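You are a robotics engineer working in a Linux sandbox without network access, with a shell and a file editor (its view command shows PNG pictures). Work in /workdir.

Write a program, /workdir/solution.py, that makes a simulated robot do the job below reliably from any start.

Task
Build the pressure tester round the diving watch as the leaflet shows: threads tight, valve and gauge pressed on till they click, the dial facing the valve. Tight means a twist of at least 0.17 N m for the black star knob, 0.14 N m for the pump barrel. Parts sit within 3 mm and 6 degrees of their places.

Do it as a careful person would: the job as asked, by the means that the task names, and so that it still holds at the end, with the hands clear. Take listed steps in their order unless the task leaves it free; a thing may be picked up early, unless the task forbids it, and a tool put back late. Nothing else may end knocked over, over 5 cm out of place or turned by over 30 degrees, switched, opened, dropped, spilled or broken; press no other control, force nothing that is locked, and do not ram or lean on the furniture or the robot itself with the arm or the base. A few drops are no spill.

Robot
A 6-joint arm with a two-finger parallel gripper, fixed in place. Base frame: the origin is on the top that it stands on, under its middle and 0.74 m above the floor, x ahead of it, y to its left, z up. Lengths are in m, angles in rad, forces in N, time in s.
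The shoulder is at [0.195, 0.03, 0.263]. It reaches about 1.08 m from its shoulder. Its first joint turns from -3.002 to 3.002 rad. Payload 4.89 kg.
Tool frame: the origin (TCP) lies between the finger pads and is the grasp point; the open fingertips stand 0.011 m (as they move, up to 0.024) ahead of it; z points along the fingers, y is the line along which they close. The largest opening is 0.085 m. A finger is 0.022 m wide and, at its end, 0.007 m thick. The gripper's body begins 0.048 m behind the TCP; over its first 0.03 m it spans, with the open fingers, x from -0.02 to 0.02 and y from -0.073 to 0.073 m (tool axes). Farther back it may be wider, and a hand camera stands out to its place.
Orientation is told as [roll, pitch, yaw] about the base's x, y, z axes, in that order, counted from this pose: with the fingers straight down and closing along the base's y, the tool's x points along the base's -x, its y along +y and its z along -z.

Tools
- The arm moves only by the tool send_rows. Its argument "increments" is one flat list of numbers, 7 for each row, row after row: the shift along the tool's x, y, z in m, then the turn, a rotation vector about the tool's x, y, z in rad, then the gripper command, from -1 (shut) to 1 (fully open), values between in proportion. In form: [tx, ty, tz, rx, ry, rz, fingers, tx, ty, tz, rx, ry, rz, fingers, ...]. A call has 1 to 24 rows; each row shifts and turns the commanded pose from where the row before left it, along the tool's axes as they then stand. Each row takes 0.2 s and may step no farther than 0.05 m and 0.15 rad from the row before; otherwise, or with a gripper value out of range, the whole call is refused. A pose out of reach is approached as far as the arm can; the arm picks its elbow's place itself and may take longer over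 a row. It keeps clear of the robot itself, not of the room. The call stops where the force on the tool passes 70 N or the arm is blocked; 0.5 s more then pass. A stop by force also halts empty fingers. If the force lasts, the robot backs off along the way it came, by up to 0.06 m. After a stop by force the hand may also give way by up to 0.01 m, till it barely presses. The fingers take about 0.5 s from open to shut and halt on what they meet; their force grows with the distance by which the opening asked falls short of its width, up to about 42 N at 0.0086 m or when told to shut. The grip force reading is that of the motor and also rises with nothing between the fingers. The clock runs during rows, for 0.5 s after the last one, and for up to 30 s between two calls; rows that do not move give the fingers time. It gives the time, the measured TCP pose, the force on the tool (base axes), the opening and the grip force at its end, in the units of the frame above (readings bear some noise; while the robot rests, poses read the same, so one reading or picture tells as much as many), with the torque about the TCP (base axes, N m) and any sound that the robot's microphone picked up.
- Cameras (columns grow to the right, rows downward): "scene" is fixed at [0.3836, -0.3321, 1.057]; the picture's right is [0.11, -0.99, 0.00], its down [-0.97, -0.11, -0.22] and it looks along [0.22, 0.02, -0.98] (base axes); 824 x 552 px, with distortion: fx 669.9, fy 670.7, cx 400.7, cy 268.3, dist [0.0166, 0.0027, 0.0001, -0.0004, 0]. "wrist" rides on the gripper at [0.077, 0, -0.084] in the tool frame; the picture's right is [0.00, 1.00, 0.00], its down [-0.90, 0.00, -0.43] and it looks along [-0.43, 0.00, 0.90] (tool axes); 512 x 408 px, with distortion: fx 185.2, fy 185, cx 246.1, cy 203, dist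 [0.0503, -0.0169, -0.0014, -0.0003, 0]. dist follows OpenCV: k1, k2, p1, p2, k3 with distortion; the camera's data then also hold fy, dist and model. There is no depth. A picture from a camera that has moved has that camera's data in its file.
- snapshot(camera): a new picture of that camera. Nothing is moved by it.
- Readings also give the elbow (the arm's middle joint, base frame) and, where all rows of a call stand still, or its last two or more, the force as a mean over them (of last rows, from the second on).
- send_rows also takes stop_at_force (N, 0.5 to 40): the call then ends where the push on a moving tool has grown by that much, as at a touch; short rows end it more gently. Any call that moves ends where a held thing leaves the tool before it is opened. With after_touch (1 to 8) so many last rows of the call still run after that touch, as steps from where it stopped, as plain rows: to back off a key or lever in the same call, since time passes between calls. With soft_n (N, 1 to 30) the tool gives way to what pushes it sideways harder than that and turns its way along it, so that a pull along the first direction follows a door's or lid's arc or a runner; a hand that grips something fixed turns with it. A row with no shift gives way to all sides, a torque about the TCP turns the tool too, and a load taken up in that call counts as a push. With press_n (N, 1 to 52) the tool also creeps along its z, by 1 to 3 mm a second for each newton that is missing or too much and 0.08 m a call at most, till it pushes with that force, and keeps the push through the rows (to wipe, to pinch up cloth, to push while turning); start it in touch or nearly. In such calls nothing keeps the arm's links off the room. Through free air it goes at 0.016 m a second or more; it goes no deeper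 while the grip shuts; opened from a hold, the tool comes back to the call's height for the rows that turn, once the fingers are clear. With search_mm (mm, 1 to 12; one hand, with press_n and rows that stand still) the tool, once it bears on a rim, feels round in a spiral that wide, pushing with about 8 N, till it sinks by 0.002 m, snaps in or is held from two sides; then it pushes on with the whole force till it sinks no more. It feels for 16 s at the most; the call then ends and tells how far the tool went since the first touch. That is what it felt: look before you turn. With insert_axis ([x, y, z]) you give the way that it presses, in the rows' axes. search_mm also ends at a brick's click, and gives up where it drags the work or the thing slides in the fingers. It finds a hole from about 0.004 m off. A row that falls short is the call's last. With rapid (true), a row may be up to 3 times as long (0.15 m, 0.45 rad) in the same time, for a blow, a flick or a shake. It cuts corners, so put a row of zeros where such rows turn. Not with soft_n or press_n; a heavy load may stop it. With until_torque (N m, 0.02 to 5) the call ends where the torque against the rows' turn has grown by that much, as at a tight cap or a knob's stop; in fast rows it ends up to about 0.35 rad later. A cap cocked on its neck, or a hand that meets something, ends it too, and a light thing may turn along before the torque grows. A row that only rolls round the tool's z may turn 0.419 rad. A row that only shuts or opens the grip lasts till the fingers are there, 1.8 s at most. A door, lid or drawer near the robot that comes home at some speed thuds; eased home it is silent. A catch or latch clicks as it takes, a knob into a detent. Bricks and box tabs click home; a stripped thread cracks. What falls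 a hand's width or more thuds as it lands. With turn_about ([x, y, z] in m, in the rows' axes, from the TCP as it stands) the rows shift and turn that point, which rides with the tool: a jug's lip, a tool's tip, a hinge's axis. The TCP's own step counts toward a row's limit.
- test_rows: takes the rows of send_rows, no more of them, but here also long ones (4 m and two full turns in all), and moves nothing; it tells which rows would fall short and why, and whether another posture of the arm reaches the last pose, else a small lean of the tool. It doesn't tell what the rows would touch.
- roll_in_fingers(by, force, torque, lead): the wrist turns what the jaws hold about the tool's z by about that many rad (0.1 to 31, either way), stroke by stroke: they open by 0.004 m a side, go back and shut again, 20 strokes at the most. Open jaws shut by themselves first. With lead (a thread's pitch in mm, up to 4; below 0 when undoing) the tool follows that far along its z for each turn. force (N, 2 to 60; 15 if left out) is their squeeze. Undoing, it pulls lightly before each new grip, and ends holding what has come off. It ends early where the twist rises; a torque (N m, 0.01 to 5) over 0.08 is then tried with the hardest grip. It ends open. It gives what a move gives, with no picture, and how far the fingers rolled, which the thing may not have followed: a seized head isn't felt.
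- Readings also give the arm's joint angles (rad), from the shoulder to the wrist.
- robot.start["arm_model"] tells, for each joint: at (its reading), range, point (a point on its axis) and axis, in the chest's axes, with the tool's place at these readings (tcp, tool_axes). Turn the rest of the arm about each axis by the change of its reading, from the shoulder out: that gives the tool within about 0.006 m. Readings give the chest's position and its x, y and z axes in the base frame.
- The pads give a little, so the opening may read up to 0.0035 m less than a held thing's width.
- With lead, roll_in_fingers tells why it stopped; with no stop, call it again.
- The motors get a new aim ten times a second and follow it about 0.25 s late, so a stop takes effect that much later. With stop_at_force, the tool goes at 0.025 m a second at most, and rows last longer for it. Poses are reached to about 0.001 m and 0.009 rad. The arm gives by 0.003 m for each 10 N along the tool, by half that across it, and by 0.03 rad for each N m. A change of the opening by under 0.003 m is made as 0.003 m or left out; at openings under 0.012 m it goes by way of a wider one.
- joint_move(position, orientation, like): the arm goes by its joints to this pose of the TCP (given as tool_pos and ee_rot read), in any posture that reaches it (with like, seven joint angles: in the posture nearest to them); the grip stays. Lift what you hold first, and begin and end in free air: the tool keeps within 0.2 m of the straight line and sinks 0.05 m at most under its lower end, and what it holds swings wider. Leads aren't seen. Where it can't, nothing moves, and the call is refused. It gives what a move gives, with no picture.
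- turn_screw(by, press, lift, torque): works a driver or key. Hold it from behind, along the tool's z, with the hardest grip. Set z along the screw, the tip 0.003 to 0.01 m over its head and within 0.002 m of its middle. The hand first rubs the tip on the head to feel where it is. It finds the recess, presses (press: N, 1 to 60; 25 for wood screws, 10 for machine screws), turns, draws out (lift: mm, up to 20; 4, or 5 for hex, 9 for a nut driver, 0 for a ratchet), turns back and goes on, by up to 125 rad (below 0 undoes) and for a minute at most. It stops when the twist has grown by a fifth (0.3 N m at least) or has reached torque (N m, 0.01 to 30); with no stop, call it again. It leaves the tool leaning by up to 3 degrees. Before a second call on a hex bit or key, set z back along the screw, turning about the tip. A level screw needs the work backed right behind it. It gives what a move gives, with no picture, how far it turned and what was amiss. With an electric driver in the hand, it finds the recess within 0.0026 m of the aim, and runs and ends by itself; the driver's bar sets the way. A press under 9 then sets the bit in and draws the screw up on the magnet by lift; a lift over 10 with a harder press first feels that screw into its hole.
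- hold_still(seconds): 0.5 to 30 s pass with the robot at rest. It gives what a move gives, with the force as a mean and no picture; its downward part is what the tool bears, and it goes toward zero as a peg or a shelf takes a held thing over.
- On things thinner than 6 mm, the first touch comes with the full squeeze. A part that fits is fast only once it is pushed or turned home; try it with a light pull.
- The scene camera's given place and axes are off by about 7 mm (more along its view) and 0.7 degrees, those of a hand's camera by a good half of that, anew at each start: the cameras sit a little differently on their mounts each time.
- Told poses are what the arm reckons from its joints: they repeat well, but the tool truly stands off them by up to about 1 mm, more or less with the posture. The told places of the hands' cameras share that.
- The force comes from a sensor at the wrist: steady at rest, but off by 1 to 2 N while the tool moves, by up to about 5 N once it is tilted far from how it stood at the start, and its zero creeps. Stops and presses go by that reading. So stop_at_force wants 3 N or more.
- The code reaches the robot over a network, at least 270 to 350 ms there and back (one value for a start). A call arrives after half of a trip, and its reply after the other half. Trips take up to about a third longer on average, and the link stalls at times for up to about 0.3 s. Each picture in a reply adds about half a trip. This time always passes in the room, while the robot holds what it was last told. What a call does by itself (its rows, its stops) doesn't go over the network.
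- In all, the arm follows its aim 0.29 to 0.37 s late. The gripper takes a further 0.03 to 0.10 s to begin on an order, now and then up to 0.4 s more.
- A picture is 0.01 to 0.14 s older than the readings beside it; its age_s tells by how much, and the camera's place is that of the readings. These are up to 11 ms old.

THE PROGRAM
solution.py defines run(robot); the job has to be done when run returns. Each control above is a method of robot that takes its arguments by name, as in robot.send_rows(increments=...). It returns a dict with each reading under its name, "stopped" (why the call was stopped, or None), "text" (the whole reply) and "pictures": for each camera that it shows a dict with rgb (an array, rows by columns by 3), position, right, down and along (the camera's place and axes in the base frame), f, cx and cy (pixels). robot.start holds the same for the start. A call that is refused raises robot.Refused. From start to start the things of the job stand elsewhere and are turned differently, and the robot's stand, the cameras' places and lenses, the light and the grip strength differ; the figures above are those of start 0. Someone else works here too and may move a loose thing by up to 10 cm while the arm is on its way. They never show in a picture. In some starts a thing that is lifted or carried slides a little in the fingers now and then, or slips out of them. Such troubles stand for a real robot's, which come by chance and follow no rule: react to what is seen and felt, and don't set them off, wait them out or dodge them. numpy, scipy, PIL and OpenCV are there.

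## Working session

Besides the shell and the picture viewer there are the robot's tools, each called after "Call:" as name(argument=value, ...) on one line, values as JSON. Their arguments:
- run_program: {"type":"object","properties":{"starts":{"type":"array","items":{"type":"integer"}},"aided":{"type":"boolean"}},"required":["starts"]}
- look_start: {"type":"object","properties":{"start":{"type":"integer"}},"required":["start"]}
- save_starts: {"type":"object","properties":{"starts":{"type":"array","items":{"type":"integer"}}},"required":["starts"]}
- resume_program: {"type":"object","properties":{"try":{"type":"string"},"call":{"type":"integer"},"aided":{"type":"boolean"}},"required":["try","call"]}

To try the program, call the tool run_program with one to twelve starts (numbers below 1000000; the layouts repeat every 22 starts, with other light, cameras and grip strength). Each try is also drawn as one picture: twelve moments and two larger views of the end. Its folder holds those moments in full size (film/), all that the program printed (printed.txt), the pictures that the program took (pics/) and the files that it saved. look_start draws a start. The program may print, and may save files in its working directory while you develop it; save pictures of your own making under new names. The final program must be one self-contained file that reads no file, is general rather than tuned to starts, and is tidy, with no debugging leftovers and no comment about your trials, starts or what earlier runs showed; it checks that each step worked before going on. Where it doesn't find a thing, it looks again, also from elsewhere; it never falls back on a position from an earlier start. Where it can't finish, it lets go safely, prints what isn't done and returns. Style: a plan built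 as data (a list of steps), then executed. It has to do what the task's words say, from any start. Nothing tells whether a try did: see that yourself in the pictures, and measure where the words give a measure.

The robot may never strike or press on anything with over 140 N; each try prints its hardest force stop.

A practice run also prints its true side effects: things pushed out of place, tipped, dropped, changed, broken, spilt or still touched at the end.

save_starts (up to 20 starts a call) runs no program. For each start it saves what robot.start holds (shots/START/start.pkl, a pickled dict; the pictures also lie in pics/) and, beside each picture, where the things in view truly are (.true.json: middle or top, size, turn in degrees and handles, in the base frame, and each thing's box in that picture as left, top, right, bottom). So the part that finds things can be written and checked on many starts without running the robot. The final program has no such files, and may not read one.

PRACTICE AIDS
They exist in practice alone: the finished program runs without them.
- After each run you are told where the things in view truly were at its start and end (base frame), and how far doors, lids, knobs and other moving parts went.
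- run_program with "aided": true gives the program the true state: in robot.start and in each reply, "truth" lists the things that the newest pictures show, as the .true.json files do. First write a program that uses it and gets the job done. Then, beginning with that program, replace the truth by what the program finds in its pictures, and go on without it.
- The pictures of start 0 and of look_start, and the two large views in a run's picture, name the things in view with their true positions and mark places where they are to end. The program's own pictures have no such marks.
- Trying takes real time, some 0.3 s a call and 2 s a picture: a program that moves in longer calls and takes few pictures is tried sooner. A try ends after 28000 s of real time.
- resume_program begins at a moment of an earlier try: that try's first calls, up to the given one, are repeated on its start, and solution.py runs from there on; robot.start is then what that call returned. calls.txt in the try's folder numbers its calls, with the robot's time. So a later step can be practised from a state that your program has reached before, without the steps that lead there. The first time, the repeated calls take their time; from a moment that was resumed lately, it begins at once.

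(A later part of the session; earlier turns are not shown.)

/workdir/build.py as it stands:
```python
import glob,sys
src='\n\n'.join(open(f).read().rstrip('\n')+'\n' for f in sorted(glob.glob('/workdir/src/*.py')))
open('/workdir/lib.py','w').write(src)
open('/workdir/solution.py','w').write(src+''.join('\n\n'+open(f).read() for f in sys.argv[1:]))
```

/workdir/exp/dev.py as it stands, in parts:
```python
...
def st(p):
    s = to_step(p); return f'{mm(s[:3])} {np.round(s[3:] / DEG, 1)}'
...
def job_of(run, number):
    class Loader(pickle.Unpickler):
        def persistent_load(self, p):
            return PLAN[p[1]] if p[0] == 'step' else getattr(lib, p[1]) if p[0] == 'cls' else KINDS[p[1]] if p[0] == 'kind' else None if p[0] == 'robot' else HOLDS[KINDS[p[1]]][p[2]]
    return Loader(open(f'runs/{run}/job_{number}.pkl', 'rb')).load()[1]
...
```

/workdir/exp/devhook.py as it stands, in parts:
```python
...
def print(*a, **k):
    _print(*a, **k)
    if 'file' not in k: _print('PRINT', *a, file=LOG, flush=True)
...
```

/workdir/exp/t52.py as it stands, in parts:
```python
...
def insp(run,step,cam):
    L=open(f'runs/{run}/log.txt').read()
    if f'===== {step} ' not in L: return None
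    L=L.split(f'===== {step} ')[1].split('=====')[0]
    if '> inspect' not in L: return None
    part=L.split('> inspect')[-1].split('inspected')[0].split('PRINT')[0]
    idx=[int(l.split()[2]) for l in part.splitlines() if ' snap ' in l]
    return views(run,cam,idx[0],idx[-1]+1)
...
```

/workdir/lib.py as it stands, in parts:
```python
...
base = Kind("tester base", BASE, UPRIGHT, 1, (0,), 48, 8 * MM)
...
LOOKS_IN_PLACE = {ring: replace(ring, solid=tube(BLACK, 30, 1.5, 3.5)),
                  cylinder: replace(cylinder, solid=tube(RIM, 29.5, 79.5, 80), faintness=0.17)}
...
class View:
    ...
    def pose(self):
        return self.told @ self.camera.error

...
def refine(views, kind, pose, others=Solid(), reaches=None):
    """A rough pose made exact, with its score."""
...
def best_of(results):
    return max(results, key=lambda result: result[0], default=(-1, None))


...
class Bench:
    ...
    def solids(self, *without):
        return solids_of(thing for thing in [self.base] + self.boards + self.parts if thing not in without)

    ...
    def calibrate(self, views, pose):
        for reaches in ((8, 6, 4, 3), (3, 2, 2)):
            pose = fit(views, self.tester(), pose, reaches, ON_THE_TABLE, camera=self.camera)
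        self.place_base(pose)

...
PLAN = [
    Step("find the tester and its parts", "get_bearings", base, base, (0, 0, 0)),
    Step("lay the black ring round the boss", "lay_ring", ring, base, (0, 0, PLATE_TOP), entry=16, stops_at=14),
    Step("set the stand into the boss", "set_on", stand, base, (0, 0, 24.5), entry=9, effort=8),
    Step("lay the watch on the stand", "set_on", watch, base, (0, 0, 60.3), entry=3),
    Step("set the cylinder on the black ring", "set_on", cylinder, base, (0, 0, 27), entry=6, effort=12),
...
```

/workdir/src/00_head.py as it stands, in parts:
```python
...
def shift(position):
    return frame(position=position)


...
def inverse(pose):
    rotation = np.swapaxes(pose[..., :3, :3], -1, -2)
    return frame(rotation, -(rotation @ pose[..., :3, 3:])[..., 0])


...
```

```bash
cd /workdir && cat src/25_arm.py src/65_screwing.py; cat exp/t52.py; cat exp/t50.py; cat exp/t53.py; cat exp/t65.py
```

```text
# ---------------------------------------------------------------- moving the arm

GIVE = np.array([0.00015, 0.00015, 0.0003])
FAST, CARRY, SLOW = 0.045, 0.016, 0.008
ABOVE_ALL, ROOMY = 0.105, 0.025
NEUTRAL_JOINTS = np.array([[pan, lift, bend, lift + bend, np.pi / 2, 0] for pan in np.arange(-1.7, 1.7, 0.45)
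                           for lift, bend in ((0.15, 1.7), (0.45, 1.35))])


class Arm:
    """Sends motions and keeps the latest readings."""

    def __init__(self, robot):
        self.robot = robot
        self.asked = WIDEST
        self.rest_force = np.zeros(3)
        self.offset = np.zeros(3)
        self.clicks = 0
        self.carry()
        self.note(robot.start)

    def carry(self, solid=Solid(), in_hand=np.eye(4)):
        """Notes what rides in the fingers."""
        self.held = solid.at(in_hand)
        self.carried = apply(in_hand, solid.skin(8 * MM)) if len(solid) else np.zeros((0, 3))

    def points(self, fine=False):
        return np.concatenate([hand_points(self.opening, fine), self.carried])

    def note(self, reply):
        self.reply = reply
        self.pose = frame(Rotation.from_euler("xyz", reply["ee_rot"]).as_matrix(), reply["tool_pos"] + self.offset) @ DOWN
        self.joints = np.delete(reply["joint angles"], 2)
        self.opening = reply["opening"]
        self.grip_force = reply["gripper_force"]
        self.force = np.array(reply.get("mean force", reply["wrist_force"]))
        self.twist = -self.pose[:3, 2] @ reply["torque"]
        self.clicks += any(sound in str(reply.get("heard")) for sound in ("click", "snap"))
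        return reply

    def agree_with(self, tool):
        """Draws the readings toward the tool's place as the hand's camera tells it."""
        change = 0.3 * np.clip(tool[:3, 3] - self.pose[:3, 3], -MM, MM)
        self.offset, self.pose = self.offset + change, shift(change) @ self.pose

    @property
    def load(self):
        """The force on the tool, less what it read when last in free air."""
        return self.force - self.rest_force

    @property
    def aim(self):
        """The commanded pose, which lies beyond the measured one by what the arm gives under load."""
        if norm(self.load) < 3:
            return self.pose
        return self.pose @ shift(-GIVE * (self.pose[:3, :3].T @ self.load))

    def tare(self):
        self.rest_force = self.force

    def rows(self, steps):
        fingers = np.full((len(steps), 1), np.clip(2 * self.asked / WIDEST - 1, -1, 1))
        return np.hstack([steps, fingers]).ravel().tolist()

    def send(self, steps, **options):
        """Runs rows, and says whether a force or twist stopped them."""
        for first in range(0, len(steps), 24):
            try:
                reply = self.note(self.robot.send_rows(increments=self.rows(steps[first:first + 24]), **options))
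            except self.robot.Refused as refusal:
                raise Trouble(f"a move was refused: {refusal}")
            if len(self.held) and ("left the tool" in str(reply["stopped"]) or self.grip_force < 1 or self.opening < 0.002):
                raise Lost("the part slipped out of the fingers")
            if reply["stopped"]:
                return True
            if any(key.startswith("out of reach") for key in reply):
                raise Trouble("a pose was out of reach")
        return False

    def wait(self, rows=1, **options):
        return self.send(np.zeros((rows, 6)), **options)

    def grip(self, opening, steps=np.zeros((0, 6)), **options):
        """Opens or shuts the fingers, and then runs rows."""
        self.asked = float(np.clip(opening, 0, WIDEST))
        return self.send(np.vstack([np.zeros(6), steps]), **options)

    def open_wide(self, world):
        """Opens the empty fingers fully, first rising as far as that needs."""
        if self.asked < WIDEST and not len(self.held):
            poses = shift(np.outer((0, 0.02, 0.04, 0.07, 0.1, 0.14), Z)) @ self.pose
            self.line(poses[np.argmax(room_for(hand_points(WIDEST), poses, world, 0.015))], 0.03)
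            self.grip(WIDEST)

    def steps_to(self, goal, pace):
        start = self.aim
        size = max(norm(goal[:3, 3] - start[:3, 3]) / pace, norm(to_step(inverse(start) @ goal)[3:]) / min(0.14, 8 * pace))
        poses = along(start, goal, int(size) + 2)
        return to_step(inverse(poses[:-1]) @ poses[1:])

    def line(self, goal, pace=SLOW, **options):
        return self.send(self.steps_to(goal, pace), **options)

    def push(self, force):
        """Pushes straight down with about that force, allowing for the way in which the arm gives."""
        return self.line(self.pose @ shift(GIVE * (self.pose[:3, :3].T @ (-Z * force))), 0.002)

    def settle(self, goal, within=0.4 * MM):
        """Takes out what is left between the measured pose and the goal."""
        for _ in range(3):
            error = to_step(inverse(self.pose) @ goal)
            if norm(error[:3]) < within and norm(error[3:]) < 10 * within:
                return
            self.send(np.vstack([self.steps_to(goal, SLOW), np.zeros(6)]))

    def accepts(self, poses):
        """Whether the robot itself finds this way within reach."""
        poses = np.concatenate([self.pose[None], poses])
        poses = poses[np.unique(np.linspace(0, len(poses) - 1, 25).round().astype(int))]
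        try:
            reply = self.robot.test_rows(increments=self.rows(to_step(inverse(poses[:-1]) @ poses[1:])))
        except self.robot.Refused:
            return False
        return "would fall short" not in reply

    def follow(self, poses, pace):
        """Runs through closely spaced poses, easing in and out."""
        poses = np.concatenate([self.aim[None], poses])
        steps = to_step(inverse(poses[:-1]) @ poses[1:])
        length = np.concatenate([[0], np.cumsum(np.maximum(norm(steps[:, :3]) / pace, norm(steps[:, 3:]) / (0.05 + 1.9 * pace)) + 1e-6)])
        strides = np.ones(int(length[-1]) + 3)
        strides[[0, -2, -1]] = 0.5, 0.6, 0.2
        marks = np.interp(np.cumsum(strides) / strides.sum() * length[-1], length, np.arange(len(poses)))
        index = np.minimum(marks.astype(int), len(steps) - 1)
        stops = np.concatenate([poses[:1], poses[index] @ from_step(steps[index] * (marks - index)[:, None])])
        if self.send(to_step(inverse(stops[:-1]) @ stops[1:])):
            raise Trouble("the arm met something on its way")


def joint_way(start, end):
    return np.linspace(start, end, int(np.abs((end - start) * (1.6, 1.6, 1.2, 0.8, 0.8, 0.35)).max() / 0.04) + 2)


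def find_way(start, goal, points, world, barred, narrows):
    """A clear way for the arm and for points that ride on the tool, or None.

    Between its ends it keeps above all parts. For the length of the narrows it may stay as tight as its ends are.
    """
    ends = np.stack([start, goal])
    poses = links(ends)[0]
    lifts = [shift(Z * height) @ poses for height in (0.04, 0.09, 0.15, 0.22)]
    backs = [poses @ shift(-Z * depth) for depth in (0.05, 0.12)]
    neutral = np.concatenate([NEUTRAL_JOINTS + np.eye(6)[5] * roll for roll in ends[:, 5]])
    nodes = np.concatenate([joints_for(np.concatenate(lifts + backs)), neutral])
    nodes = np.concatenate([ends, nodes[arm_room(nodes, world) > 0.008]])
    spare = 0.008
    end_room, end_arm_room = room_for(points, poses, world, ROOMY), arm_room(ends, world, spare)
    end_height = apply(poses, points)[..., 2].min(1)

    def is_clear(a, b):
        way = joint_way(nodes[a], nodes[b])
        tool = links(way)[0]
        off_end = np.maximum(norm(tool[:, None, :3, 3] - poses[:, :3, 3]) - narrows, 0)
        aside = norm(tool[:, None, :2, 3] - poses[:, :2, 3])
        if np.any(apply(tool, points)[..., 2].min(1) < np.minimum(ABOVE_ALL, (end_height + aside).min(1) - 0.04)):
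            return False
        if np.any(arm_room(way, world) < np.minimum(spare, (end_arm_room - 0.004 + 0.05 * off_end).min(1))):
            return False
        need = np.minimum(ROOMY, (end_room - 0.002 + 0.1 * off_end).min(1))
        return np.all(room_for(points, tool, world, 2 * ROOMY) >= need)

    cost = norm((nodes[:, None] - nodes) * (1.5, 1.5, 1, 0.5, 0.5, 0.3)) + 0.15
    queue, done = [(0, 0, (0,))], set()
    while queue:
        _, spent, route = heapq.heappop(queue)
        node = route[-1]
        if node in done or route[-2:] in barred or (len(route) > 1 and not is_clear(*route[-2:])):
            continue
        if node == 1:
            return route, np.concatenate([joint_way(nodes[a], nodes[b])[1:] for a, b in zip(route, route[1:])])
        done.add(node)
        for other in set(range(len(nodes))) - done:
            total = spent + cost[node, other]
            heapq.heappush(queue, (total + (other != 1) * cost[other, 1], total, route + (other,)))
    return None


def travel(arm, goal, world):
    """Takes the tool through free air to a pose."""
    ends, barred = joints_for(np.stack([arm.pose, goal])), set()
    for _ in range(0 if np.isnan(ends).any() else 4):
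        way = find_way(*ends, arm.points(), world, barred, 0) or find_way(*ends, arm.points(), world, barred, 0.12)
        if way is None:
            break
        route, joints = way
        poses = links(joints)[0]
        if arm_room(joints, Solid()).min() > 0.02 or arm.accepts(poses):
            arm.follow(poses, CARRY if len(arm.held) else FAST)
            arm.tare()
            return
        barred.add(route[-2:] if len(barred) % 2 == 0 else route[:2])
    raise NoWay("no clear way for the arm")
# ---------------------------------------------------------------- screwing

PLAY = 0.007
SPINS = turn(Z, round_about(24))
SNUG = 0.1


@dataclass
class Thread:
    """A thread's pitch, and the turns per row with which its seat is approached and then tried."""
    pitch: float
    pace: float
    nudge: float


THREADS = {knob: Thread(1 * MM, 0.12, 0.12), barrel: Thread(1.5 * MM, 0.04, 0.03)}


def screw_grip(kind):
    """The tool's pose on a part that it screws: along its axis, with the pads all over the hold."""
    hold = HOLDS[kind][0]
    return shift(Z * (hold.start[2] + 1) * MM) @ DOWN @ shift(-Z * fingertip(hold.width * MM))


class Screwing:
    """Turns a part on its thread, stroke by stroke. The hand stands round the part, along its axis."""

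    def __init__(self, hand, thing, seat):
        self.arm, self.bench, self.hand, self.thing, self.seat = hand.arm, hand.bench, hand, thing, seat
        self.width, self.thread = HOLDS[thing.kind][0].width * MM, THREADS[thing.kind]
        self.lead = self.thread.pitch / (2 * np.pi)
        self.rest_twist = self.arm.twist

    @property
    def height(self):
        """How far the part is over its seat, as reckoned from the turns."""
        return (self.thing.seat - self.seat)[2, 3]

    def sweep(self):
        """How far the wrist may roll back and forth from here."""
        arm, world, angles = self.arm, self.bench.world(self.thing), np.arange(-60, 61) * 0.1
        poses = self.squared() @ turn(Z, angles)
        free = (np.abs(arm.joints[5] + angles) < 2.95) & (arm_room(joints_for(poses), world) > 0.008)
        free[free] = room_for(hand_points(self.width + PLAY, True), poses[free], world, 0.005) > 0.0015
        free[60] = True
        return angles[np.flatnonzero(~free[:60]).max(initial=-1) + 1], angles[59 + np.append(np.flatnonzero(~free[60:]), 61)[0]]

    def squared(self):
        """The pose next to the tool's own that lies on the part's axis."""
        pose = self.thing.pose @ screw_grip(self.thing.kind)
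        return pose @ turn(Z, heading(inverse(pose) @ self.arm.pose))

    def run(self, steps, **options):
        """Runs rows that turn the part, and says whether the twist stopped them."""
        before = self.arm.joints[5]
        stopped = self.arm.send(steps, **options)
        sunk = np.clip((self.arm.joints[5] - before) * self.lead, 0, max(self.height, 0))
        self.bench.build_in(self.thing, shift(-Z * sunk) @ self.thing.pose)
        return stopped

    def start(self):
        """The first stroke, with the grip in which the part came, and about its axis whatever the tool's."""
        axis = inverse(self.arm.pose) @ self.thing.pose
        step = to_step(axis @ turn(Z, -0.14) @ inverse(axis))
        self.run(np.tile(step, (max(1, int(self.sweep()[1] / 0.14)), 1)), until_torque=1.5 * SNUG)

    def come_round(self):
        """Brings the open fingers down round the part."""
        self.hand.poise(self.thing.pose @ SPINS @ screw_grip(self.thing.kind), self.width + PLAY, self.thing)
        self.bench.sight(self.bench.base, self.bench.snapshot())
        if self.arm.line(self.squared(), stop_at_force=TOUCH):
            raise Trouble(f"the fingers met something on their way to the {self.thing.kind.name}")

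    def take_grip(self, wanted):
        """Rolls back with open fingers and shuts them. Returns the angle by which the wrist may then turn."""
        arm = self.arm
        arm.grip(self.width + PLAY, arm.steps_to(self.squared(), SLOW))
        back, forth = self.sweep()
        angle = min(wanted, forth - back)
        arm.send(rolls(min(0, forth - angle), 0.4))
        arm.settle(self.squared(), 1.2 * MM)
        self.rest_twist = arm.twist
        arm.grip(self.width - 0.009, [(0, 0, 0.0006, 0, 0, 0)])
        if abs(arm.opening - self.width) > 0.004:
            self.thing.seat = None
            raise Trouble(f"the {self.thing.kind.name} is not on its thread")
        return angle

    def run_down(self, short):
        """Screws the part down till it is that much short of its seat, or till it bears."""
        stops = 0
        for _ in range(30):
            if self.height < short + self.lead or stops == 2:
                return
            stops += self.run(rolls(self.take_grip((self.height - short) / self.lead), 0.4), until_torque=SNUG)
        raise Trouble(f"the {self.thing.kind.name} does not go down its thread")

    def tighten(self, torque):
        """Turns the part on, by nudges once it bears, till the twist at rest has twice reached the torque."""
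        pace, nudge, twists = self.thread.pace, self.thread.nudge, []
        for _ in range(12):
            room = self.take_grip(5)
            while room > nudge:
                is_free = len(twists) > 1 and max(twists[-5:]) < SNUG / 2
                angle = min(room, 23 * pace) if is_free else nudge
                if self.run(rolls(angle, pace), **({"until_torque": SNUG} if is_free else {})):
                    twists.append(SNUG)
                else:
                    twists.append(self.arm.twist - self.rest_twist)
                room -= angle
                if np.sum(np.array(twists) >= torque) >= 2 or twists[-1] > 1.6 * torque:
                    return
        raise Trouble(f"the {self.thing.kind.name} does not get tight")

    def leave(self):
        """Opens the fingers, notes where the turning has left the tester, and draws the hand away."""
        self.arm.grip(self.width + PLAY)
        self.bench.sight(self.bench.base, self.bench.snapshot())
        self.hand.back_off()


def rolls(angle, pace):
    count = max(1, int(np.ceil(abs(angle) / pace - 1e-6)))
    return np.tile([0, 0, 0, 0, 0, angle / count], (count, 1))
from dev import *
def insp(run,step,cam):
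    L=open(f'runs/{run}/log.txt').read()
    if f'===== {step} ' not in L: return None
    L=L.split(f'===== {step} ')[1].split('=====')[0]
    if '> inspect' not in L: return None
    part=L.split('> inspect')[-1].split('inspected')[0].split('PRINT')[0]
    idx=[int(l.split()[2]) for l in part.splitlines() if ' snap ' in l]
    return views(run,cam,idx[0],idx[-1]+1)
if __name__=='__main__':
  A=tube(GLASS,29.5,60,79.5)+tube(RIM,29.5,79.5,80); B=tube(RIM,29.5,79.5,80); C=tube(GLASS,29.5,79.5,80)
  for run in sorted(os.path.basename(r) for r in glob.glob('runs/020*')+glob.glob('runs/019*')):
    if not os.path.exists(f'runs/{run}/job_4.pkl'): continue
    job=job_of(run,4); b=job.bench; th=next(t for t in b.parts if t.kind is cylinder); w=next(t for t in b.parts if t.kind is watch); out=run
    for step in (4,3):
        V=insp(run,step,b.camera)
        if not V: continue
        b.calibrate(V,b.base.pose); home=b.base.pose@PLAN[4].seat
        out+=' | '
        for S in (B,C):
            p=fit(V,S.centred,home@shift(S.middle),(3,2,2),spread_of(1,1),b.solids(th))
            out+=f' {edge_score(V,S.centred,p,b.solids(th)):.2f}/{colour_score(V,S.centred,p,b.solids(th)):.2f} {mm(norm(p[:3,3]-spot(home,S.middle)))}'
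    for step in (3,2):
        V=insp(run,step,b.camera)
        if not V: continue
        home=b.base.pose@PLAN[3].seat
        q,p=refine(V,watch,home,b.solids(w)); out+=f' | w {edge_score(V,WATCH,p,b.solids(w)):.2f}/{colour_score(V,WATCH,p,b.solids(w)):.2f}'
    print(out,flush=True)
from dev import *
import lib,sys
N=[0]; P=lib.plan_move
def pm(*a):
    N[0]+=1; return P(*a)
lib.plan_move=pm
def show(m,pose,kind):
    return m and f"h{HOLDS[kind].index(m.grip.hold)} lean {m.grip.lean / DEG:.0f} c{m.cost:.1f} ->tilt {angle_between(m.goal[:3,2],Z)/DEG:.0f} tt{[round(angle_between((p @ m.on_part)[:3, 2], -Z) / DEG) for p in (pose, m.goal)]}"
def chain(job,th,step,pose):
    b=job.bench; kind=th.kind; th.pose=pose
    world=b.world(th); grips=[g for g in grips_of(kind) if g.hold is HOLDS[kind][0] and (g.is_square or kind not in HELD_SQUARE)]
    goals=job.seat_on_base(step)@shift(Z*step.stops_at*MM)@(SPINS[:1] if kind.folds==1 else SPINS)
    finish=lambda p: lib.plan_move(kind,p,b.base.pose@goals,world,grips)
    out=[]
    for k in range(5):
        t=time.time(); N[0]=0; m=finish(pose)
        if m: out.append(f'DONE {time.time()-t:.0f}s '+show(m,pose,kind)); break
        m=plan_detour(kind,pose,b.free_spots(th,centre(kind,pose)),world,finish); out.append(f'{time.time()-t:.0f}s/{N[0]} {show(m,pose,kind)}')
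        if not m: out.append('FAIL'); break
        pose=m.goal
    return ' | '.join(out)
STEP={ring:1,stand:2,watch:3,cylinder:4,lip_seal:5,lid:6,knob:7,valve:20,gauge:21,barrel:22,plunger:25}
OLD={ring:1,stand:2,watch:3,cylinder:4,lip_seal:5,lid:6,knob:7,valve:15,gauge:16,barrel:17,plunger:19}
TILTS={ring:(0,),stand:(0,70,180),watch:(0,180),cylinder:(0,90),lip_seal:(0,180),lid:(0,160),knob:(0,70,180),valve:(0,88,180),gauge:(0,90,-90),barrel:(0,90,180),plunger:(0,86,180)}
if __name__=='__main__':
    run=sys.argv[1]; rng=np.random.default_rng(int(sys.argv[2]))
    for kind in STEP:
        if len(sys.argv)>3 and kind.name.split()[-1] not in sys.argv[3:]: continue
        job=job_of(run,OLD[kind]); b=job.bench; th=next(t for t in b.loose() if t.kind is kind); step=PLAN[STEP[kind]]
        print(kind.name,'as found:',th.pose is not None and chain(job,th,step,th.pose),flush=True)
        for tilt in TILTS[kind]:
            rest=resting(kind,np.cos(tilt*DEG)*Z+np.sin(tilt*DEG)*Y)
            if kind is ring: rest=np.eye(4)
            w=b.world(th)
            while True:
                p=spot(b.frame,(rng.uniform(-.35,.35),rng.uniform(-.45,-.1),0))*(1,1,0)
                pose=shift(p)@turn(Z,rng.uniform(0,7))@rest
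                if w[1:].distance(apply(pose,kind.solid.skin(4*MM)),0.01).min()>0.002: break
            print('   tilt',tilt,mm(p[:2]),chain(job,th,step,pose),flush=True)
from t50 import *
run=sys.argv[1]; rng=np.random.default_rng(1)
for kind in (lip_seal,):
    job=job_of(run,OLD[kind]); b=job.bench; th=next(t for t in b.loose() if t.kind is kind); step=PLAN[STEP[kind]]
    for sp in b.free_spots(th,th.centre)[:4]:
        pose=sp@turn(Z,rng.uniform(0,7))@resting(kind,-Z if kind is not lid else -Z*np.cos(.5)+Y*np.sin(.5))
        print(kind.name,mm(sp[:3,3]),chain(job,th,step,pose),flush=True)
from dev import *
job=job_of('021_start33',99); b=job.bench; arm=job.arm
thing=next(t for t in b.parts if t.kind is barrel); world=b.world(thing)
grips=[g for g in grips_of(barrel) if g.hold is HOLDS[barrel][0] and g.is_square]
finish=lambda p: plan_move(barrel,p,b.base.pose@PLAN[22].seat@shift(Z*0.004)@SPINS,world,grips)
m=plan_detour(barrel,thing.pose,b.free_spots(thing,thing.centre),world,finish)
goal=thing.pose@m.on_part@shift(-Z*APPROACH); W=b.world()
print(st(goal), joints_for(goal), arm.joints, m.opening)
print('room',room_for(hand_points(m.opening),goal,W,0.03),arm_room(joints_for(goal),W), 'self',arm_room(joints_for(goal),Solid()))
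ends=joints_for(np.stack([arm.pose,goal]))
for nar in (0,0.12):
    w=find_way(*ends,hand_points(m.opening),W,set(),nar); print(nar,w and (w[0],arm_room(w[1],Solid()).min()))
for h in (0.04,0.09,0.15,0.22):
    p=shift(Z*h)@goal; print(h,joints_for(p),arm_room(joints_for(p),W),room_for(hand_points(m.opening),p,W,0.03))
for h in (0.05,0.12):
    p=goal@shift(-Z*h); print('back',h,joints_for(p),arm_room(joints_for(p),W),room_for(hand_points(m.opening),p,W,0.03))
```

```bash
cd /workdir && python3 build.py && cat > exp/t70.py <<'EOF'
from t52 import *
for run in sorted(os.path.basename(r) for r in glob.glob('runs/020*')+glob.glob('runs/019*')):
    if not os.path.exists(f'runs/{run}/job_5.pkl'): continue
    job=job_of(run,5); b=job.bench; th=next(t for t in b.parts if t.kind is cylinder); w=next(t for t in b.parts if t.kind is watch); out=run
    V=insp(run,4,b.camera)
    if not V: continue
    b.calibrate(V,b.base.pose); home=b.base.pose@PLAN[3].seat
    poses=(home,w.pose,shift(Z*0.003)@home)
    q,p=best_of(refine(V,watch,pose,b.solids(w)) for pose in poses)
    loc=inverse(home)@p
    out+=f' watch {q:.2f} {st(loc)}'
    home=b.base.pose@PLAN[4].seat
    q,p=best_of(refine(V,LOOKS_IN_PLACE[cylinder],pose,b.solids(th)) for pose in (home,))
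    out+=f' | rim {q:.2f} {st(inverse(home)@p)}'
    q,p=refine(V,cylinder,home,b.solids(th))
    out+=f' | cyl {q:.2f} {st(inverse(home)@p)}'
    print(out,flush=True)
EOF
timeout 550 python3 exp/t70.py
```

```text
019_start0 watch 0.43 [0.7 0.3 0.4] [ 0.9 -4.9  0.2] | rim 0.61 [ 0.1 -0.2 -0.2] [ 0.1 -0.1 -0. ] | cyl 0.32 [ 1.2 -1.3 -0.6] [-0.7 -0.9 -0. ]
019_start1 watch 0.41 [-0.5 -1.7 -0.9] [-4.7  0.3 -3.1] | rim 0.45 [ 0.3  0.3 -0.3] [-0.1 -0.3  0. ] | cyl 0.23 [ 1.3  0.4 -0.6] [-0.4 -1.2  0. ]
019_start3 watch 0.41 [-327.2   67.9  -58.9] [   0.3   -2.  -137.6] | rim 0.16 [ 0.  0. -0.] [0. 0. 0.] | cyl 0.05 [ 0.9 -0.1  4.4] [ 2.  -4.5  0. ]
019_start4 watch 0.41 [ 1.1  0.2 -1.2] [-0.8 -5.5  0.3] | rim 0.41 [ 0.1  0.5 -0. ] [ 0.4 -0.1  0. ] | cyl 0.21 [ 0.4  1.2 -0.1] [ 1.  -0.2  0. ]
019_start5 watch 0.47 [ 0.3 -0.2 -0.2] [-3.2  0.4  1.4] | rim 0.47 [-0.5 -0.1  1. ] [ 0.1  0.  -0. ] | cyl 0.22 [ 0.9 -1.   0.2] [-1.3 -1.2 -0. ]
019_start6 watch 0.45 [ 0.7  0.2 -0.4] [-0.9 -2.9  0.5] | rim 0.49 [0.2 0.  0.3] [0.2 0.  0. ] | cyl 0.23 [ 1.4 -0.7 -0. ] [-0.5 -0.7  0. ]
019_start8 watch 0.46 [ 0.9  0.2 -0.9] [ 1.7 -4.6 -0.8] | rim 0.57 [ 0.6 -0.8 -0.3] [-0.4 -0.  -0. ] | cyl 0.35 [-2.2  2.4 -1.5] [2.2 2.2 0. ]
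019_start9 watch 0.43 [ 1.  -0.7  0.4] [-0.3 -3.   0.2] | rim 0.49 [-0.1 -0.5  0.1] [-0.3  0.1  0. ] | cyl 0.26 [-1.   0.3 -0.1] [0.4 0.8 0. ]
020_start10 watch 0.49 [-0.1 -0.3 -0.1] [-1.1  0.6 -0.3] | rim 0.55 [0.3 0.3 0.9] [-0.1 -0.4  0. ] | cyl 0.25 [1.1 0.2 0.3] [-0.7 -1.  -0. ]
020_start12 watch 0.45 [ 0.1 -0.3 -0.7] [-2.   1.3 -3.4] | rim 0.52 [ 0.6 -0.2  0.4] [ 0.2 -0.2 -0. ] | cyl 0.28 [ 1.5 -0.4 -0.2] [-0.4 -1.   0. ]
020_start15 watch 0.45 [ 0.1 -0.9 -0.4] [-3.   2.6 -1.2] | rim 0.47 [0.2 0.1 0.8] [ 0.3  0.1 -0. ] | cyl 0.23 [1.6 0.4 0.3] [ 0.2 -1.   0. ]
020_start16 watch 0.42 [-0.9 -0.8 -1.2] [-2.8  5.2  0.3] | rim 0.48 [-0.2 -0.1  0.3] [0. 0. 0.] | cyl 0.25 [ 2.7 -4.4 -0.6] [-3.8 -2.2 -0. ]
020_start19 watch 0.44 [ 0.4 -0.5  0. ] [ 1.2 -3.6  0.6] | rim 0.40 [ 0.1 -0.1  0.4] [-0.  -0.2  0. ] | cyl 0.23 [0.9 1.4 0. ] [ 1.1 -0.8  0. ]
020_start2 watch 0.50 [ 0.3  0.8 -0.3] [ 2.2  0.2 -0.4] | rim 0.53 [ 0.1 -0.2  0.1] [-0.1 -0.1 -0. ] | cyl 0.32 [ 0.4  0.1 -0.1] [ 0.2 -0.3 -0. ]
020_start20 watch 0.47 [-0.4 -0.7 -0.2] [ 0.4 -0.5  1.1] | rim 0.51 [ 0.4 -0.1  0.6] [ 0.1 -0.1 -0. ] | cyl 0.25 [0.9 0.9 0.1] [ 0.7 -0.5  0. ]
020_start21 watch 0.49 [-0.   0.  -0.2] [-2.   0.7  1.5] | rim 0.53 [ 0.2 -0.2  0.7] [-0.1 -0.1 -0. ] | cyl 0.29 [1.1 0.2 0.2] [-0.1 -0.8  0. ]
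020_start3 watch 0.44 [ 0.6  1.  -0.6] [ 4.1  0.2 -1.8] | rim 0.54 [-0.3  0.  -0.1] [-0.2  0.1 -0. ] | cyl 0.30 [ 0.5  0.5 -0.3] [ 0.2 -0.5  0. ]
```

```bash
cd /workdir && cat src/40_view.py src/45_search.py
```

```text
# ---------------------------------------------------------------- pictures

# Shades of each colour: log(red / green), log(blue / green) and log brightness, then the spread of each.
SHADES = [(MAT, -.14, -.18, .1, .02, .02, .25), (MAT, -.13, -.19, -.4, .03, .03, .3),
          (WOOD, .17, -.27, .1, .025, .035, .25), (WOOD, .2, -.32, -.5, .04, .06, .35),
          (NOTHING, -.06, -.21, 0, .035, .02, .3), (NOTHING, .02, -.235, 0, .035, .022, .3), (NOTHING, .09, -.255, 0, .035, .025, .3),
          (BLUE, -.19, .23, -.15, .06, .05, .25), (BLUE, -.16, .13, -.7, .06, .07, .3), (BLUE, -.1, .13, .15, .04, .04, .15),
          (BLACK, .02, -.01, -.95, .045, .05, .3), (BLACK, .02, 0, -.45, .03, .035, .2),
          (BLACK, .09, -.12, -.65, .04, .05, .2), (BLACK, -.05, -.08, -.65, .035, .04, .2),
          (METAL, .01, 0, .25, .03, .035, .3), (METAL, .02, -.03, -.3, .06, .06, .3),
          (BRASS, .22, -.64, -.25, .08, .08, .35), (BRASS, .1, -.45, .2, .05, .11, .25), (BRASS, .03, -.15, .5, .03, .1, .1),
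          (RED, .85, -.1, -.45, .14, .07, .35), (RED, .55, -.12, -.3, .15, .06, .4),
          (ORANGE, .61, -.38, -.2, .05, .04, .25), (ORANGE, .6, -.37, -.9, .08, .07, .3),
          (GLASS, -.19, -.13, -.1, .025, .025, .2), (GLASS, -.1, -.125, -.1, .035, .028, .2),
          (GLASS, -.02, -.145, -.1, .035, .028, .2), (GLASS, .06, -.18, -.1, .035, .025, .2),
          (GLASS, -.13, -.055, .07, .025, .03, .14), (GLASS, -.075, -.04, .07, .025, .03, .14), (GLASS, -.03, -.085, .05, .03, .025, .14),
          (RIM, -.135, -.096, 0, .025, .022, .15), (RIM, -.054, -.04, .1, .035, .03, .2),
          (RIM, -.01, -.105, 0, .035, .022, .15), (RIM, .07, -.155, 0, .028, .022, .15),
          (DIAL, -.13, .15, -.5, .07, .07, .35), (DIAL, -.03, .04, .1, .04, .04, .35),
          (STEEL, -.03, -.02, -.2, .12, .14, .35),
          (WHITE, .03, -.04, .4, .03, .04, .25), (WHITE, .04, -.08, -.05, .05, .05, .25)]
SHADE_LOW, SHADE_STEP, SHADE_COUNT = np.array([-.6, -1.1, -2]), np.array([.02, .02, .1]), (90, 90, 28)
MAT_COLOUR = np.array([0.85, 1, 0.81])
WHITE_LEVEL = 25000


@lru_cache(None)
def likeness_table():
    """For every shade, how well it fits each colour: from -1 to 1, stored as 0 to 200."""
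    axes = [low + step * (np.arange(count) + 0.5) for low, step, count in zip(SHADE_LOW, SHADE_STEP, SHADE_COUNT)]
    density, count = np.zeros((len(COLOURS) + 1,) + SHADE_COUNT, np.float32), np.zeros(len(COLOURS) + 1, np.float32)
    for colour, *numbers in SHADES:
        bells = [np.exp(-0.5 * ((axis - mean) / width) ** 2) / width for axis, mean, width in zip(axes, numbers, numbers[3:])]
        density[colour] += np.einsum("i,j,k->ijk", *bells)
        count[colour] += 1
    density = density.reshape(len(count), -1).T / count
    share = np.full(len(count), 0.03, np.float32)
    share[[MAT, WOOD, NOTHING, RIM]] = 0.12, 0.12, 0.12, 0
    odds = np.log((density[:, :-1] + 1) / (density @ share + 1.5)[:, None])
    return np.round(np.clip(odds, -2, 2) * 50 + 100).astype(np.uint8)


def shade_index(samples):
    logs = np.log(samples.astype(np.float32) / WHITE_LEVEL + 0.15)
    shades = (logs[..., 0] - logs[..., 1], logs[..., 2] - logs[..., 1], logs.mean(-1))
    return np.ravel_multi_index([((s - low) / step).astype(int) for s, low, step in zip(shades, SHADE_LOW, SHADE_STEP)],
                                SHADE_COUNT, mode="clip")


def likeness(samples, colours):
    return likeness_table()[shade_index(samples), colours] / 100 - 1


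class Camera:
    """What is learnt about a camera on the way: how it truly sits on its mount, and how it shows the mat."""

    def __init__(self):
        self.error = np.eye(4)
        self.mat = np.array([140.0, 165, 135])


class View:
    """A picture, freed of distortion and colour cast, and the pose from which it was taken."""

    def __init__(self, picture, camera, tool=None, opening=WIDEST, held=Solid()):
        self.camera, self.tool, self.opening, self.held = camera, tool, opening, held
        self.focal, self.middle = picture["f"], np.array([picture["cx"], picture["cy"]])
        lens = np.array([[self.focal, 0, self.middle[0]], [0, picture["fy"], self.middle[1]], [0, 0, 1]])
        ideal = np.array([[self.focal, 0, self.middle[0]], [0, self.focal, self.middle[1]], [0, 0, 1]])
        self.size = picture["rgb"].shape[1::-1]
        maps = cv2.initUndistortRectifyMap(lens, np.array(picture["dist"], float), None, ideal, self.size, cv2.CV_32FC1)
        self.filled = ((maps[0] > 1) & (maps[0] < self.size[0] - 2) & (maps[1] > 1) & (maps[1] < self.size[1] - 2))[::2, ::2]
        image = cv2.GaussianBlur(picture["rgb"].astype(np.float32), (0, 0), 0.6)
        some = image[::3, ::3].reshape(-1, 3)
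        green = some[(some[:, 1] > 1.07 * some[:, [0, 2]].max(1)) & (some[:, 1] > 90)]
        if len(green) > 0.03 * len(some):
            camera.mat = np.median(green, 0)
        image = cv2.remap(image, *maps, cv2.INTER_CUBIC) * (WHITE_LEVEL * MAT_COLOUR / camera.mat)
        self.image = np.clip(image, 0, 65535).astype(np.uint16)
        axes = np.stack([picture["right"], picture["down"], picture["along"]], 1)
        self.told = frame(Rotation.from_matrix(axes).as_matrix(), picture["position"])
        self.depths = {}

    @property
    def pose(self):
        return self.told @ self.camera.error

    @property
    def eye(self):
        return self.pose[:3, 3]

    def project(self, points):
        """The pixels and depths of points."""
        local = (points - self.eye) @ self.pose[:3, :3]
        return self.focal * local[..., :2] / np.maximum(local[..., 2:], 1e-3) + self.middle, local[..., 2]

    def rays(self, pixels):
        flat = (pixels - self.middle) / self.focal
        return np.concatenate([flat, np.ones_like(flat[..., :1])], -1) @ self.pose[:3, :3].T

    def grid(self):
        """Every second pixel."""
        return np.stack(np.meshgrid(*map(np.arange, self.filled.shape[::-1])), -1) * 2 + 0.5

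    def free_depths(self):
        """How far the camera sees, at the grid's pixels, before the robot or what it holds gets in the way."""
        key = (self.held, tuple(np.round(self.camera.error[:3, 3] / MM)))
        if key not in self.depths:
            robot = ROBOT_PLATE if self.tool is None else ROBOT_PLATE + (gripper(self.opening) + self.held).at(self.tool)
            depths = np.where(self.filled, np.minimum(robot.cast(self.eye, self.rays(self.grid()))[0], 9), 0)
            self.depths = {key: ndimage.minimum_filter(depths, 3, mode="constant")}
        return self.depths[key]

    def free_depth(self, pixels):
        index = np.clip(pixels // 2, 0, np.array(self.filled.shape[::-1]) - 1).astype(int)
        return self.free_depths()[index[..., 1], index[..., 0]]

    def sees(self, points):
        pixels, depth = self.project(points)
        return (depth > 0.02) & (depth < self.free_depth(pixels))

    def sample(self, pixels):
        return cv2.remap(self.image, pixels.astype(np.float32), None, cv2.INTER_LINEAR).astype(np.float32)


# ---------------------------------------------------------------- fitting shapes to pictures

@dataclass
class Match:
    """How the edges of a shape lie against those in a picture."""
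    points: np.ndarray
    pieces: np.ndarray
    slopes: np.ndarray
    offsets: np.ndarray
    weights: np.ndarray
    clear: np.ndarray


def match_edges(view, solid, pose, reach, others=Solid()):
    """Looks for the solid's edges in the picture, up to reach pixels from where they are expected."""
    eye = spot(inverse(pose), view.eye)
    points, ways, pieces = solid.outline(eye, solid.spacing)
    seen = view.sees(apply(pose, points))
    points, ways, pieces = points[seen], ways[seen], pieces[seen]
    around = others.between(view.eye, pose[:3, 3], solid.extent).at(inverse(pose))
    scene = solid + around[around.colours != GLASS]
    seen = scene[scene.colours != GLASS].cast(eye, points - eye)[0] > 1 - 0.8 * MM / norm(points - eye)
    points, ways, pieces = points[seen], ways[seen], pieces[seen]
    if not len(points):
        return None
    to_camera = inverse(view.pose) @ pose
    local, ways = apply(to_camera, points), ways @ to_camera[:3, :3].T
    flat = local[:, :2] / local[:, 2:]
    ahead = ways[:, :2] - flat * ways[:, 2:]
    across = unit(ahead)[:, ::-1] * (1, -1)
    slopes = np.hstack([across, -(across * flat).sum(1, keepdims=True)]) * view.focal / local[:, 2:]
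    steps = np.arange(-2 * reach - 3, 2 * reach + 4) / 2
    pixels = (view.focal * flat + view.middle)[:, None] + steps[:, None] * across[:, None]
    profile = sum(view.sample(pixels + side * unit(ahead)[:, None]) for side in (-1, 0, 1)) / 3

    change = (profile[:, 2:] - profile[:, :-2]) / WHITE_LEVEL
    grey = change.mean(-1, keepdims=True)
    contrast = norm(grey + (change - grey) * np.where(np.isin(solid.colours[pieces], (GLASS, RIM)), 4, 2)[:, None, None])
    before, here, after = contrast[:, 1:-3], contrast[:, 2:-2], contrast[:, 3:-1]

    beside = view.rays(pixels[:, 2 * reach + 3 + np.array([-2, 2])]) @ pose[:3, :3]
    first, second = solid.colour_of(solid.cast(eye, beside)[1]).T
    agreement = 1
    for own, other, side in ((first, second, profile[:, :-6]), (second, first, profile[:, 6:])):
        fits = np.where((own == NOTHING)[:, None], 0.4 - 0.6 * likeness(side, other[:, None]), likeness(side, own[:, None]))
        agreement = agreement * np.clip(0.65 + 0.55 * fits, 0.15, 1)

    strength = np.where((here > before) & (here >= after), here ** 2 / (here ** 2 + 0.06 ** 2), 0) * agreement
    steps = steps[3:-3]
    best = np.arange(len(points)), (strength * here ** 0.3 * np.exp(-0.7 * (steps / reach) ** 2)).argmax(1)
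    offsets = steps[best[1]] + 0.25 * (after - before)[best] / np.maximum((2 * here - before - after)[best], 1e-6)
    clear = np.minimum(norm(ahead) * 1.5, 1) * np.where(first == second, 0.25, 1)
    return Match(points, pieces, slopes, np.where(strength[best] > 0, offsets, 0), strength[best] * clear, clear)


def spread_of(shift_mm, turn_deg):
    """The information matrix for a pose that is known to so much along and about its axes."""
    return np.diag(np.concatenate([np.broadcast_to(shift_mm, 3) * MM, np.broadcast_to(turn_deg, 3) * DEG]) ** -2.0)


LOOSE = spread_of(5, 8)
MOUNT = spread_of(4, 0.5)


def fit(views, solid, pose, reaches=(5, 4, 3, 2, 2), known=LOOSE, others=Solid(), camera=None):
    """The pose at which the solid's edges fit the pictures best. A camera's mount is corrected with it."""
    prior = pose
    for reach in reaches:
        rows, offsets, weights = [np.zeros((0, 12))], [np.zeros(0)], [np.zeros(0)]
        for view in views:
            match = match_edges(view, solid, pose, reach, others)
            if match:
                to_camera = inverse(view.pose) @ pose
                own = match.slopes @ to_camera[:3, :3]
                mount = -np.hstack([match.slopes, np.cross(apply(to_camera, match.points), match.slopes)])
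                rows.append(np.hstack([own, np.cross(match.points, own), mount * (view.camera is camera)]))
                offsets.append(match.offsets)
                weights.append(match.weights)
        rows, offsets, weights = np.concatenate(rows), np.concatenate(offsets), np.concatenate(weights)
        held = block_diag(known, MOUNT)
        pull = -held @ np.concatenate([to_step(inverse(prior) @ pose), to_step(camera.error if camera else np.eye(4))])
        step = np.zeros(12)
        for width in np.array([1.5, 0.9, 0.6, 0.45]) * reach:
            trust = weights / (1 + ((offsets - rows @ step) / width) ** 2) ** 2
            step = np.linalg.solve((rows.T * trust) @ rows + held, rows.T @ (trust * offsets) + pull)
        pose = pose @ from_step(step[:6])
        if camera:
            camera.error = camera.error @ from_step(step[6:])
    return pose


def edge_score(views, solid, pose, others=Solid()):
    """The share of the solid's edges that the pictures show where they should be."""
    matches = [match for match in (match_edges(view, solid, pose, 2, others) for view in views) if match]
    found = sum((match.weights * np.exp(-match.offsets ** 2)).sum() for match in matches)
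    return found / (sum(match.clear.sum() for match in matches) + 5)


def colour_score(views, solid, pose, others=Solid()):
    """How well the pictures show the solid's colours inside its outline, and others just outside: -1 to 1."""
    placed, inside, outside = solid.at(pose), [], []
    for view in views:
        pixels = view.project(apply(pose, solid.edges(solid.spacing)[0]))[0]
        low, high = np.maximum(pixels.min(0) - 5, 0), np.minimum(pixels.max(0) + 5, view.size)
        if np.any(high - low < 8):
            continue
        stride = max(1, np.sqrt(np.prod(high - low)) / 45)
        grid = np.stack(np.meshgrid(*[np.arange(a, b, stride) for a, b in zip(low, high)]), -1)
        rays = view.rays(grid)
        depth, piece = placed.cast(view.eye, rays)
        if np.all(piece == NOTHING):
            continue
        gap, nearest = ndimage.distance_transform_edt(piece == NOTHING, return_indices=True)
        around = others.between(view.eye, pose[:3, 3], solid.extent)
        cover = np.minimum(around[around.colours != GLASS].cast(view.eye, rays)[0], view.free_depth(grid))
        seen = depth[tuple(nearest)] < cover + 2 * MM
        fits = likeness(view.sample(grid), solid.colours[piece[tuple(nearest)]])
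        inside.extend(fits[seen & (gap == 0)])
        outside.extend(-fits[seen & (gap * stride > 1.5) & (gap <= max(1.5, 4 / stride))])
    return 0.65 * np.sum(inside) / (len(inside) + 20) + 0.35 * np.sum(outside) / (len(outside) + 20)


def score(views, solid, pose, others=Solid()):
    return (edge_score(views, solid, pose, others) + colour_score(views, solid, pose, others)) / 2
# ---------------------------------------------------------------- searching the pictures

class Volume:
    """A block of space in which each cell knows how well the pictures show it in each colour."""

    def __init__(self, views, origin, low, high, grain, masked=Solid()):
        self.views, self.grain = views, grain
        self.corner = origin @ shift(low)
        self.shape = tuple(np.ceil((np.array(high) - low) / grain).astype(int)[::-1] + 1)
        self.shades = [shade_index(view.image).astype(np.int32) for view in views]
        self.planes = [self.warps(view, masked) for view in views]
        self.known = {}

    def warps(self, view, masked):
        """For each level of cells: the map from cells to pixels, and how well the camera sees each cell."""
        to_camera = (inverse(view.pose) @ self.corner)[:3] * ([self.grain] * 3 + [1])
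        to_pixels = np.array([[view.focal, 0, view.middle[0]], [0, view.focal, view.middle[1]], [0, 0, 1]]) @ to_camera
        depth = to_camera[2, 0] * np.arange(self.shape[2]) + to_camera[2, 1] * np.arange(self.shape[1])[:, None]
        hidden = masked.cast(view.eye, view.rays(view.grid()))[1] != NOTHING
        depths, planes = np.where(ndimage.binary_dilation(hidden), 0, view.free_depths()), []
        for level in range(self.shape[0]):
            warp = np.stack([to_pixels[:, 0], to_pixels[:, 1], to_pixels[:, 2] * level + to_pixels[:, 3]], 1)
            free = self.warped(depths, np.diag([0.5, 0.5, 1]) @ warp)
            away = depth + warp[2, 2]
            planes.append((warp, np.where((away > 0.02) & (away < free), np.minimum(view.focal / away, 1500) ** 2 / 1e4, 0).astype(np.uint8)))
        return planes

    def warped(self, image, warp):
        return cv2.warpPerspective(image, warp, self.shape[:0:-1], flags=cv2.INTER_LINEAR | cv2.WARP_INVERSE_MAP)

    def places(self, colour):
        """The middles of the lowest level's cells that have a colour."""
        return apply(self.corner, np.argwhere(self.cells(colour)[:1] > 30)[:, ::-1] * self.grain)

    def cells(self, colour):
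        if colour not in self.known:
            total, count = np.zeros((2,) + self.shape, np.float32)
            for shades, planes in zip(self.shades, self.planes):
                image = np.take(likeness_table()[:, colour], shades) / np.float32(100) - 1
                for level, (warp, seen) in enumerate(planes):
                    total[level] += self.warped(image, warp) * seen
                    count[level] += seen
            self.known[colour] = np.round(100 * total / (count + 5)).astype(np.int8)
        return self.known[colour]


@lru_cache(None)
def patterns(kind):
    """For each way that a kind of thing may lie: its pose, and points on it and round it with colours and weights."""
    found, random = [], np.random.default_rng(0)
    for up in kind.ups:
        pose = swing(up, Z) @ shift(-kind.solid.middle)
        pose = shift(-Z * kind.solid.at(pose).bounds()[0][:, 2].min()) @ pose
        solid = kind.solid.at(pose)
        reach = np.abs(solid.bounds())[..., :2].max() + 2.5 * kind.grain
        grid = np.stack(np.meshgrid(*[np.linspace(-reach, reach, 48)] * 2, solid.middle[2:]), -1)[:, :, 0]
        points, colours = [], []
        for way in -tilts(Z, 25)[::-2]:
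            depth, piece = solid.cast(grid - way, np.broadcast_to(way, grid.shape))
            hit = piece != NOTHING
            points.extend(grid[hit] + (depth[hit, None] - 1) * way)
            colours.extend(solid.colours[piece[hit]])
        gap, nearest = ndimage.distance_transform_edt(~hit, return_indices=True)
        rim = np.abs(gap * 2 * reach / 47 - 1.6 * kind.grain) < 0.6 * kind.grain
        points, colours = np.array(points)[np.not_equal(colours, STEEL)], np.array(colours)[np.not_equal(colours, STEEL)]
        on, off = random.permutation(len(points))[:90], random.permutation(rim.sum())[:45]
        anchor = np.argmax([np.sum(colours[norm(points - point) < 1.5 * kind.grain] == colour) * np.mean(colours == colour)
                            for point, colour in zip(points[on], colours[on])])
        on[[0, anchor]] = on[[anchor, 0]]
        halo = (grid + Z * (1 - depth[tuple(nearest)])[..., None])[rim][off]
        weights = np.bincount(colours[on])[colours[on]] ** -0.35
        found.append((pose, np.vstack([points[on], halo]), np.append(colours[on], solid.colours[piece[tuple(nearest)]][rim][off]),
                      np.append(0.65 * weights / weights.sum(), np.full(len(off), -0.35 / len(off)))))
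    return found


def matches(volume, kind, allowed, more_floors=()):
    """The rough poses in which a kind of thing suits the colours in a volume, and how well."""
    found, shape = [], np.array(volume.shape[::-1])
    for (pose, points, colours, weights), floor in itertools.product(patterns(kind), kind.floors + more_floors):
        angles = round_about(1 if kind.folds != 1 and abs(pose[2, 2]) > 0.99 else kind.turns)
        pose, points = shift(Z * floor * MM) @ pose, points + Z * (floor * MM - volume.corner[2, 3])
        offsets = np.round(apply(turn(Z, angles), points) / volume.grain).astype(int)
        offsets[..., 2] = np.clip(offsets[..., 2], 0, shape[2] - 1)
        anchors = np.argwhere(volume.cells(colours[0])[offsets[0, 0, 2]] > 0)[:, ::-1]
        turned = np.repeat(np.arange(len(angles)), len(anchors))
        places = (anchors - offsets[:, :1, :2]).reshape(-1, 2)
        total = np.zeros(len(places))
        for number, (colour, weight) in enumerate(zip(colours, weights)):
            x, y = np.clip(places + offsets[turned, number, :2], 0, shape[:2] - 1).T
            total += volume.cells(colour)[offsets[0, number, 2], y, x] * (weight / 100)
            if number in (5, 15, 40):
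                keep = total > (-0.25 if number < 40 else 0) * weights[:number + 1].sum()
                places, turned, total = places[keep], turned[keep], total[keep]
        best = np.argsort(-total)[:min(np.sum(total > 0), 3000)]
        table = volume.corner @ shift(-Z * volume.corner[2, 3])
        poses = table @ shift(np.pad(places[best] * volume.grain, ((0, 0), (0, 1)))) @ turn(Z, angles)[turned[best]] @ pose
        keep = allowed(poses, floor) if allowed else slice(None)
        found.append((total[best][keep], poses[keep]))
    return [np.concatenate(column) for column in zip(*found)]


def likeliest(kind, totals, poses, count):
    """The best of the poses that differ from each other."""
    best = []
    while len(best) < count and len(totals):
        best.append(poses[totals.argmax()])
        keep = ~alike(kind, poses, best[-1])
        totals, poses = totals[keep], poses[keep]
    return best


def guesses(volume, kind, count, allowed=None):
    return likeliest(kind, *matches(volume, kind, allowed), count)


def centre(kind, poses):
    return spot(poses, kind.solid.middle)


def alike(kind, poses, pose, angle=35 * DEG):
    """Whether poses are much the same as a pose."""
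    near = norm(centre(kind, poses) - centre(kind, pose)) < 8 * kind.solid.spacing
    near &= poses[..., :3, 2] @ pose[:3, 2] > np.cos(angle)
    return near & (poses[..., :3, 0] @ pose[:3, 0] > np.cos(angle)) if kind.folds == 1 else near


def best_views(views, point, count, radius=0.02):
    """The views that show the space round a point largest."""
    probes = point + radius * np.vstack([np.zeros(3), X, -X, Y, -Y])
    merit = [view.sees(probes).mean() ** 2 * view.focal / norm(point - view.eye) for view in views]
    return [views[i] for i in np.argsort(merit)[::-1][:count] if merit[i] > 0]


def refine(views, kind, pose, others=Solid(), reaches=None):
    """A rough pose made exact, with its score."""
    known = spread_of((15, 15, 0.5), (0.1, 0.1, 8)) if kind.ups is UPRIGHT else LOOSE
    centred = kind.solid.centred
    reaches = reaches or (10, 7) * (kind is cylinder) + (5, 3, 2, 2)
    results = []
    for angle in (0, np.pi / kind.folds) if kind.folds > 1 else (0,):
        start = pose @ turn(Z, angle) @ shift(kind.solid.middle)
        fitted = fit(views, centred, start, reaches, known, others)
        results.append((score(views, centred, fitted, others) + kind.faintness, fitted @ shift(-kind.solid.middle)))
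    return max(results, key=lambda result: result[0])
```

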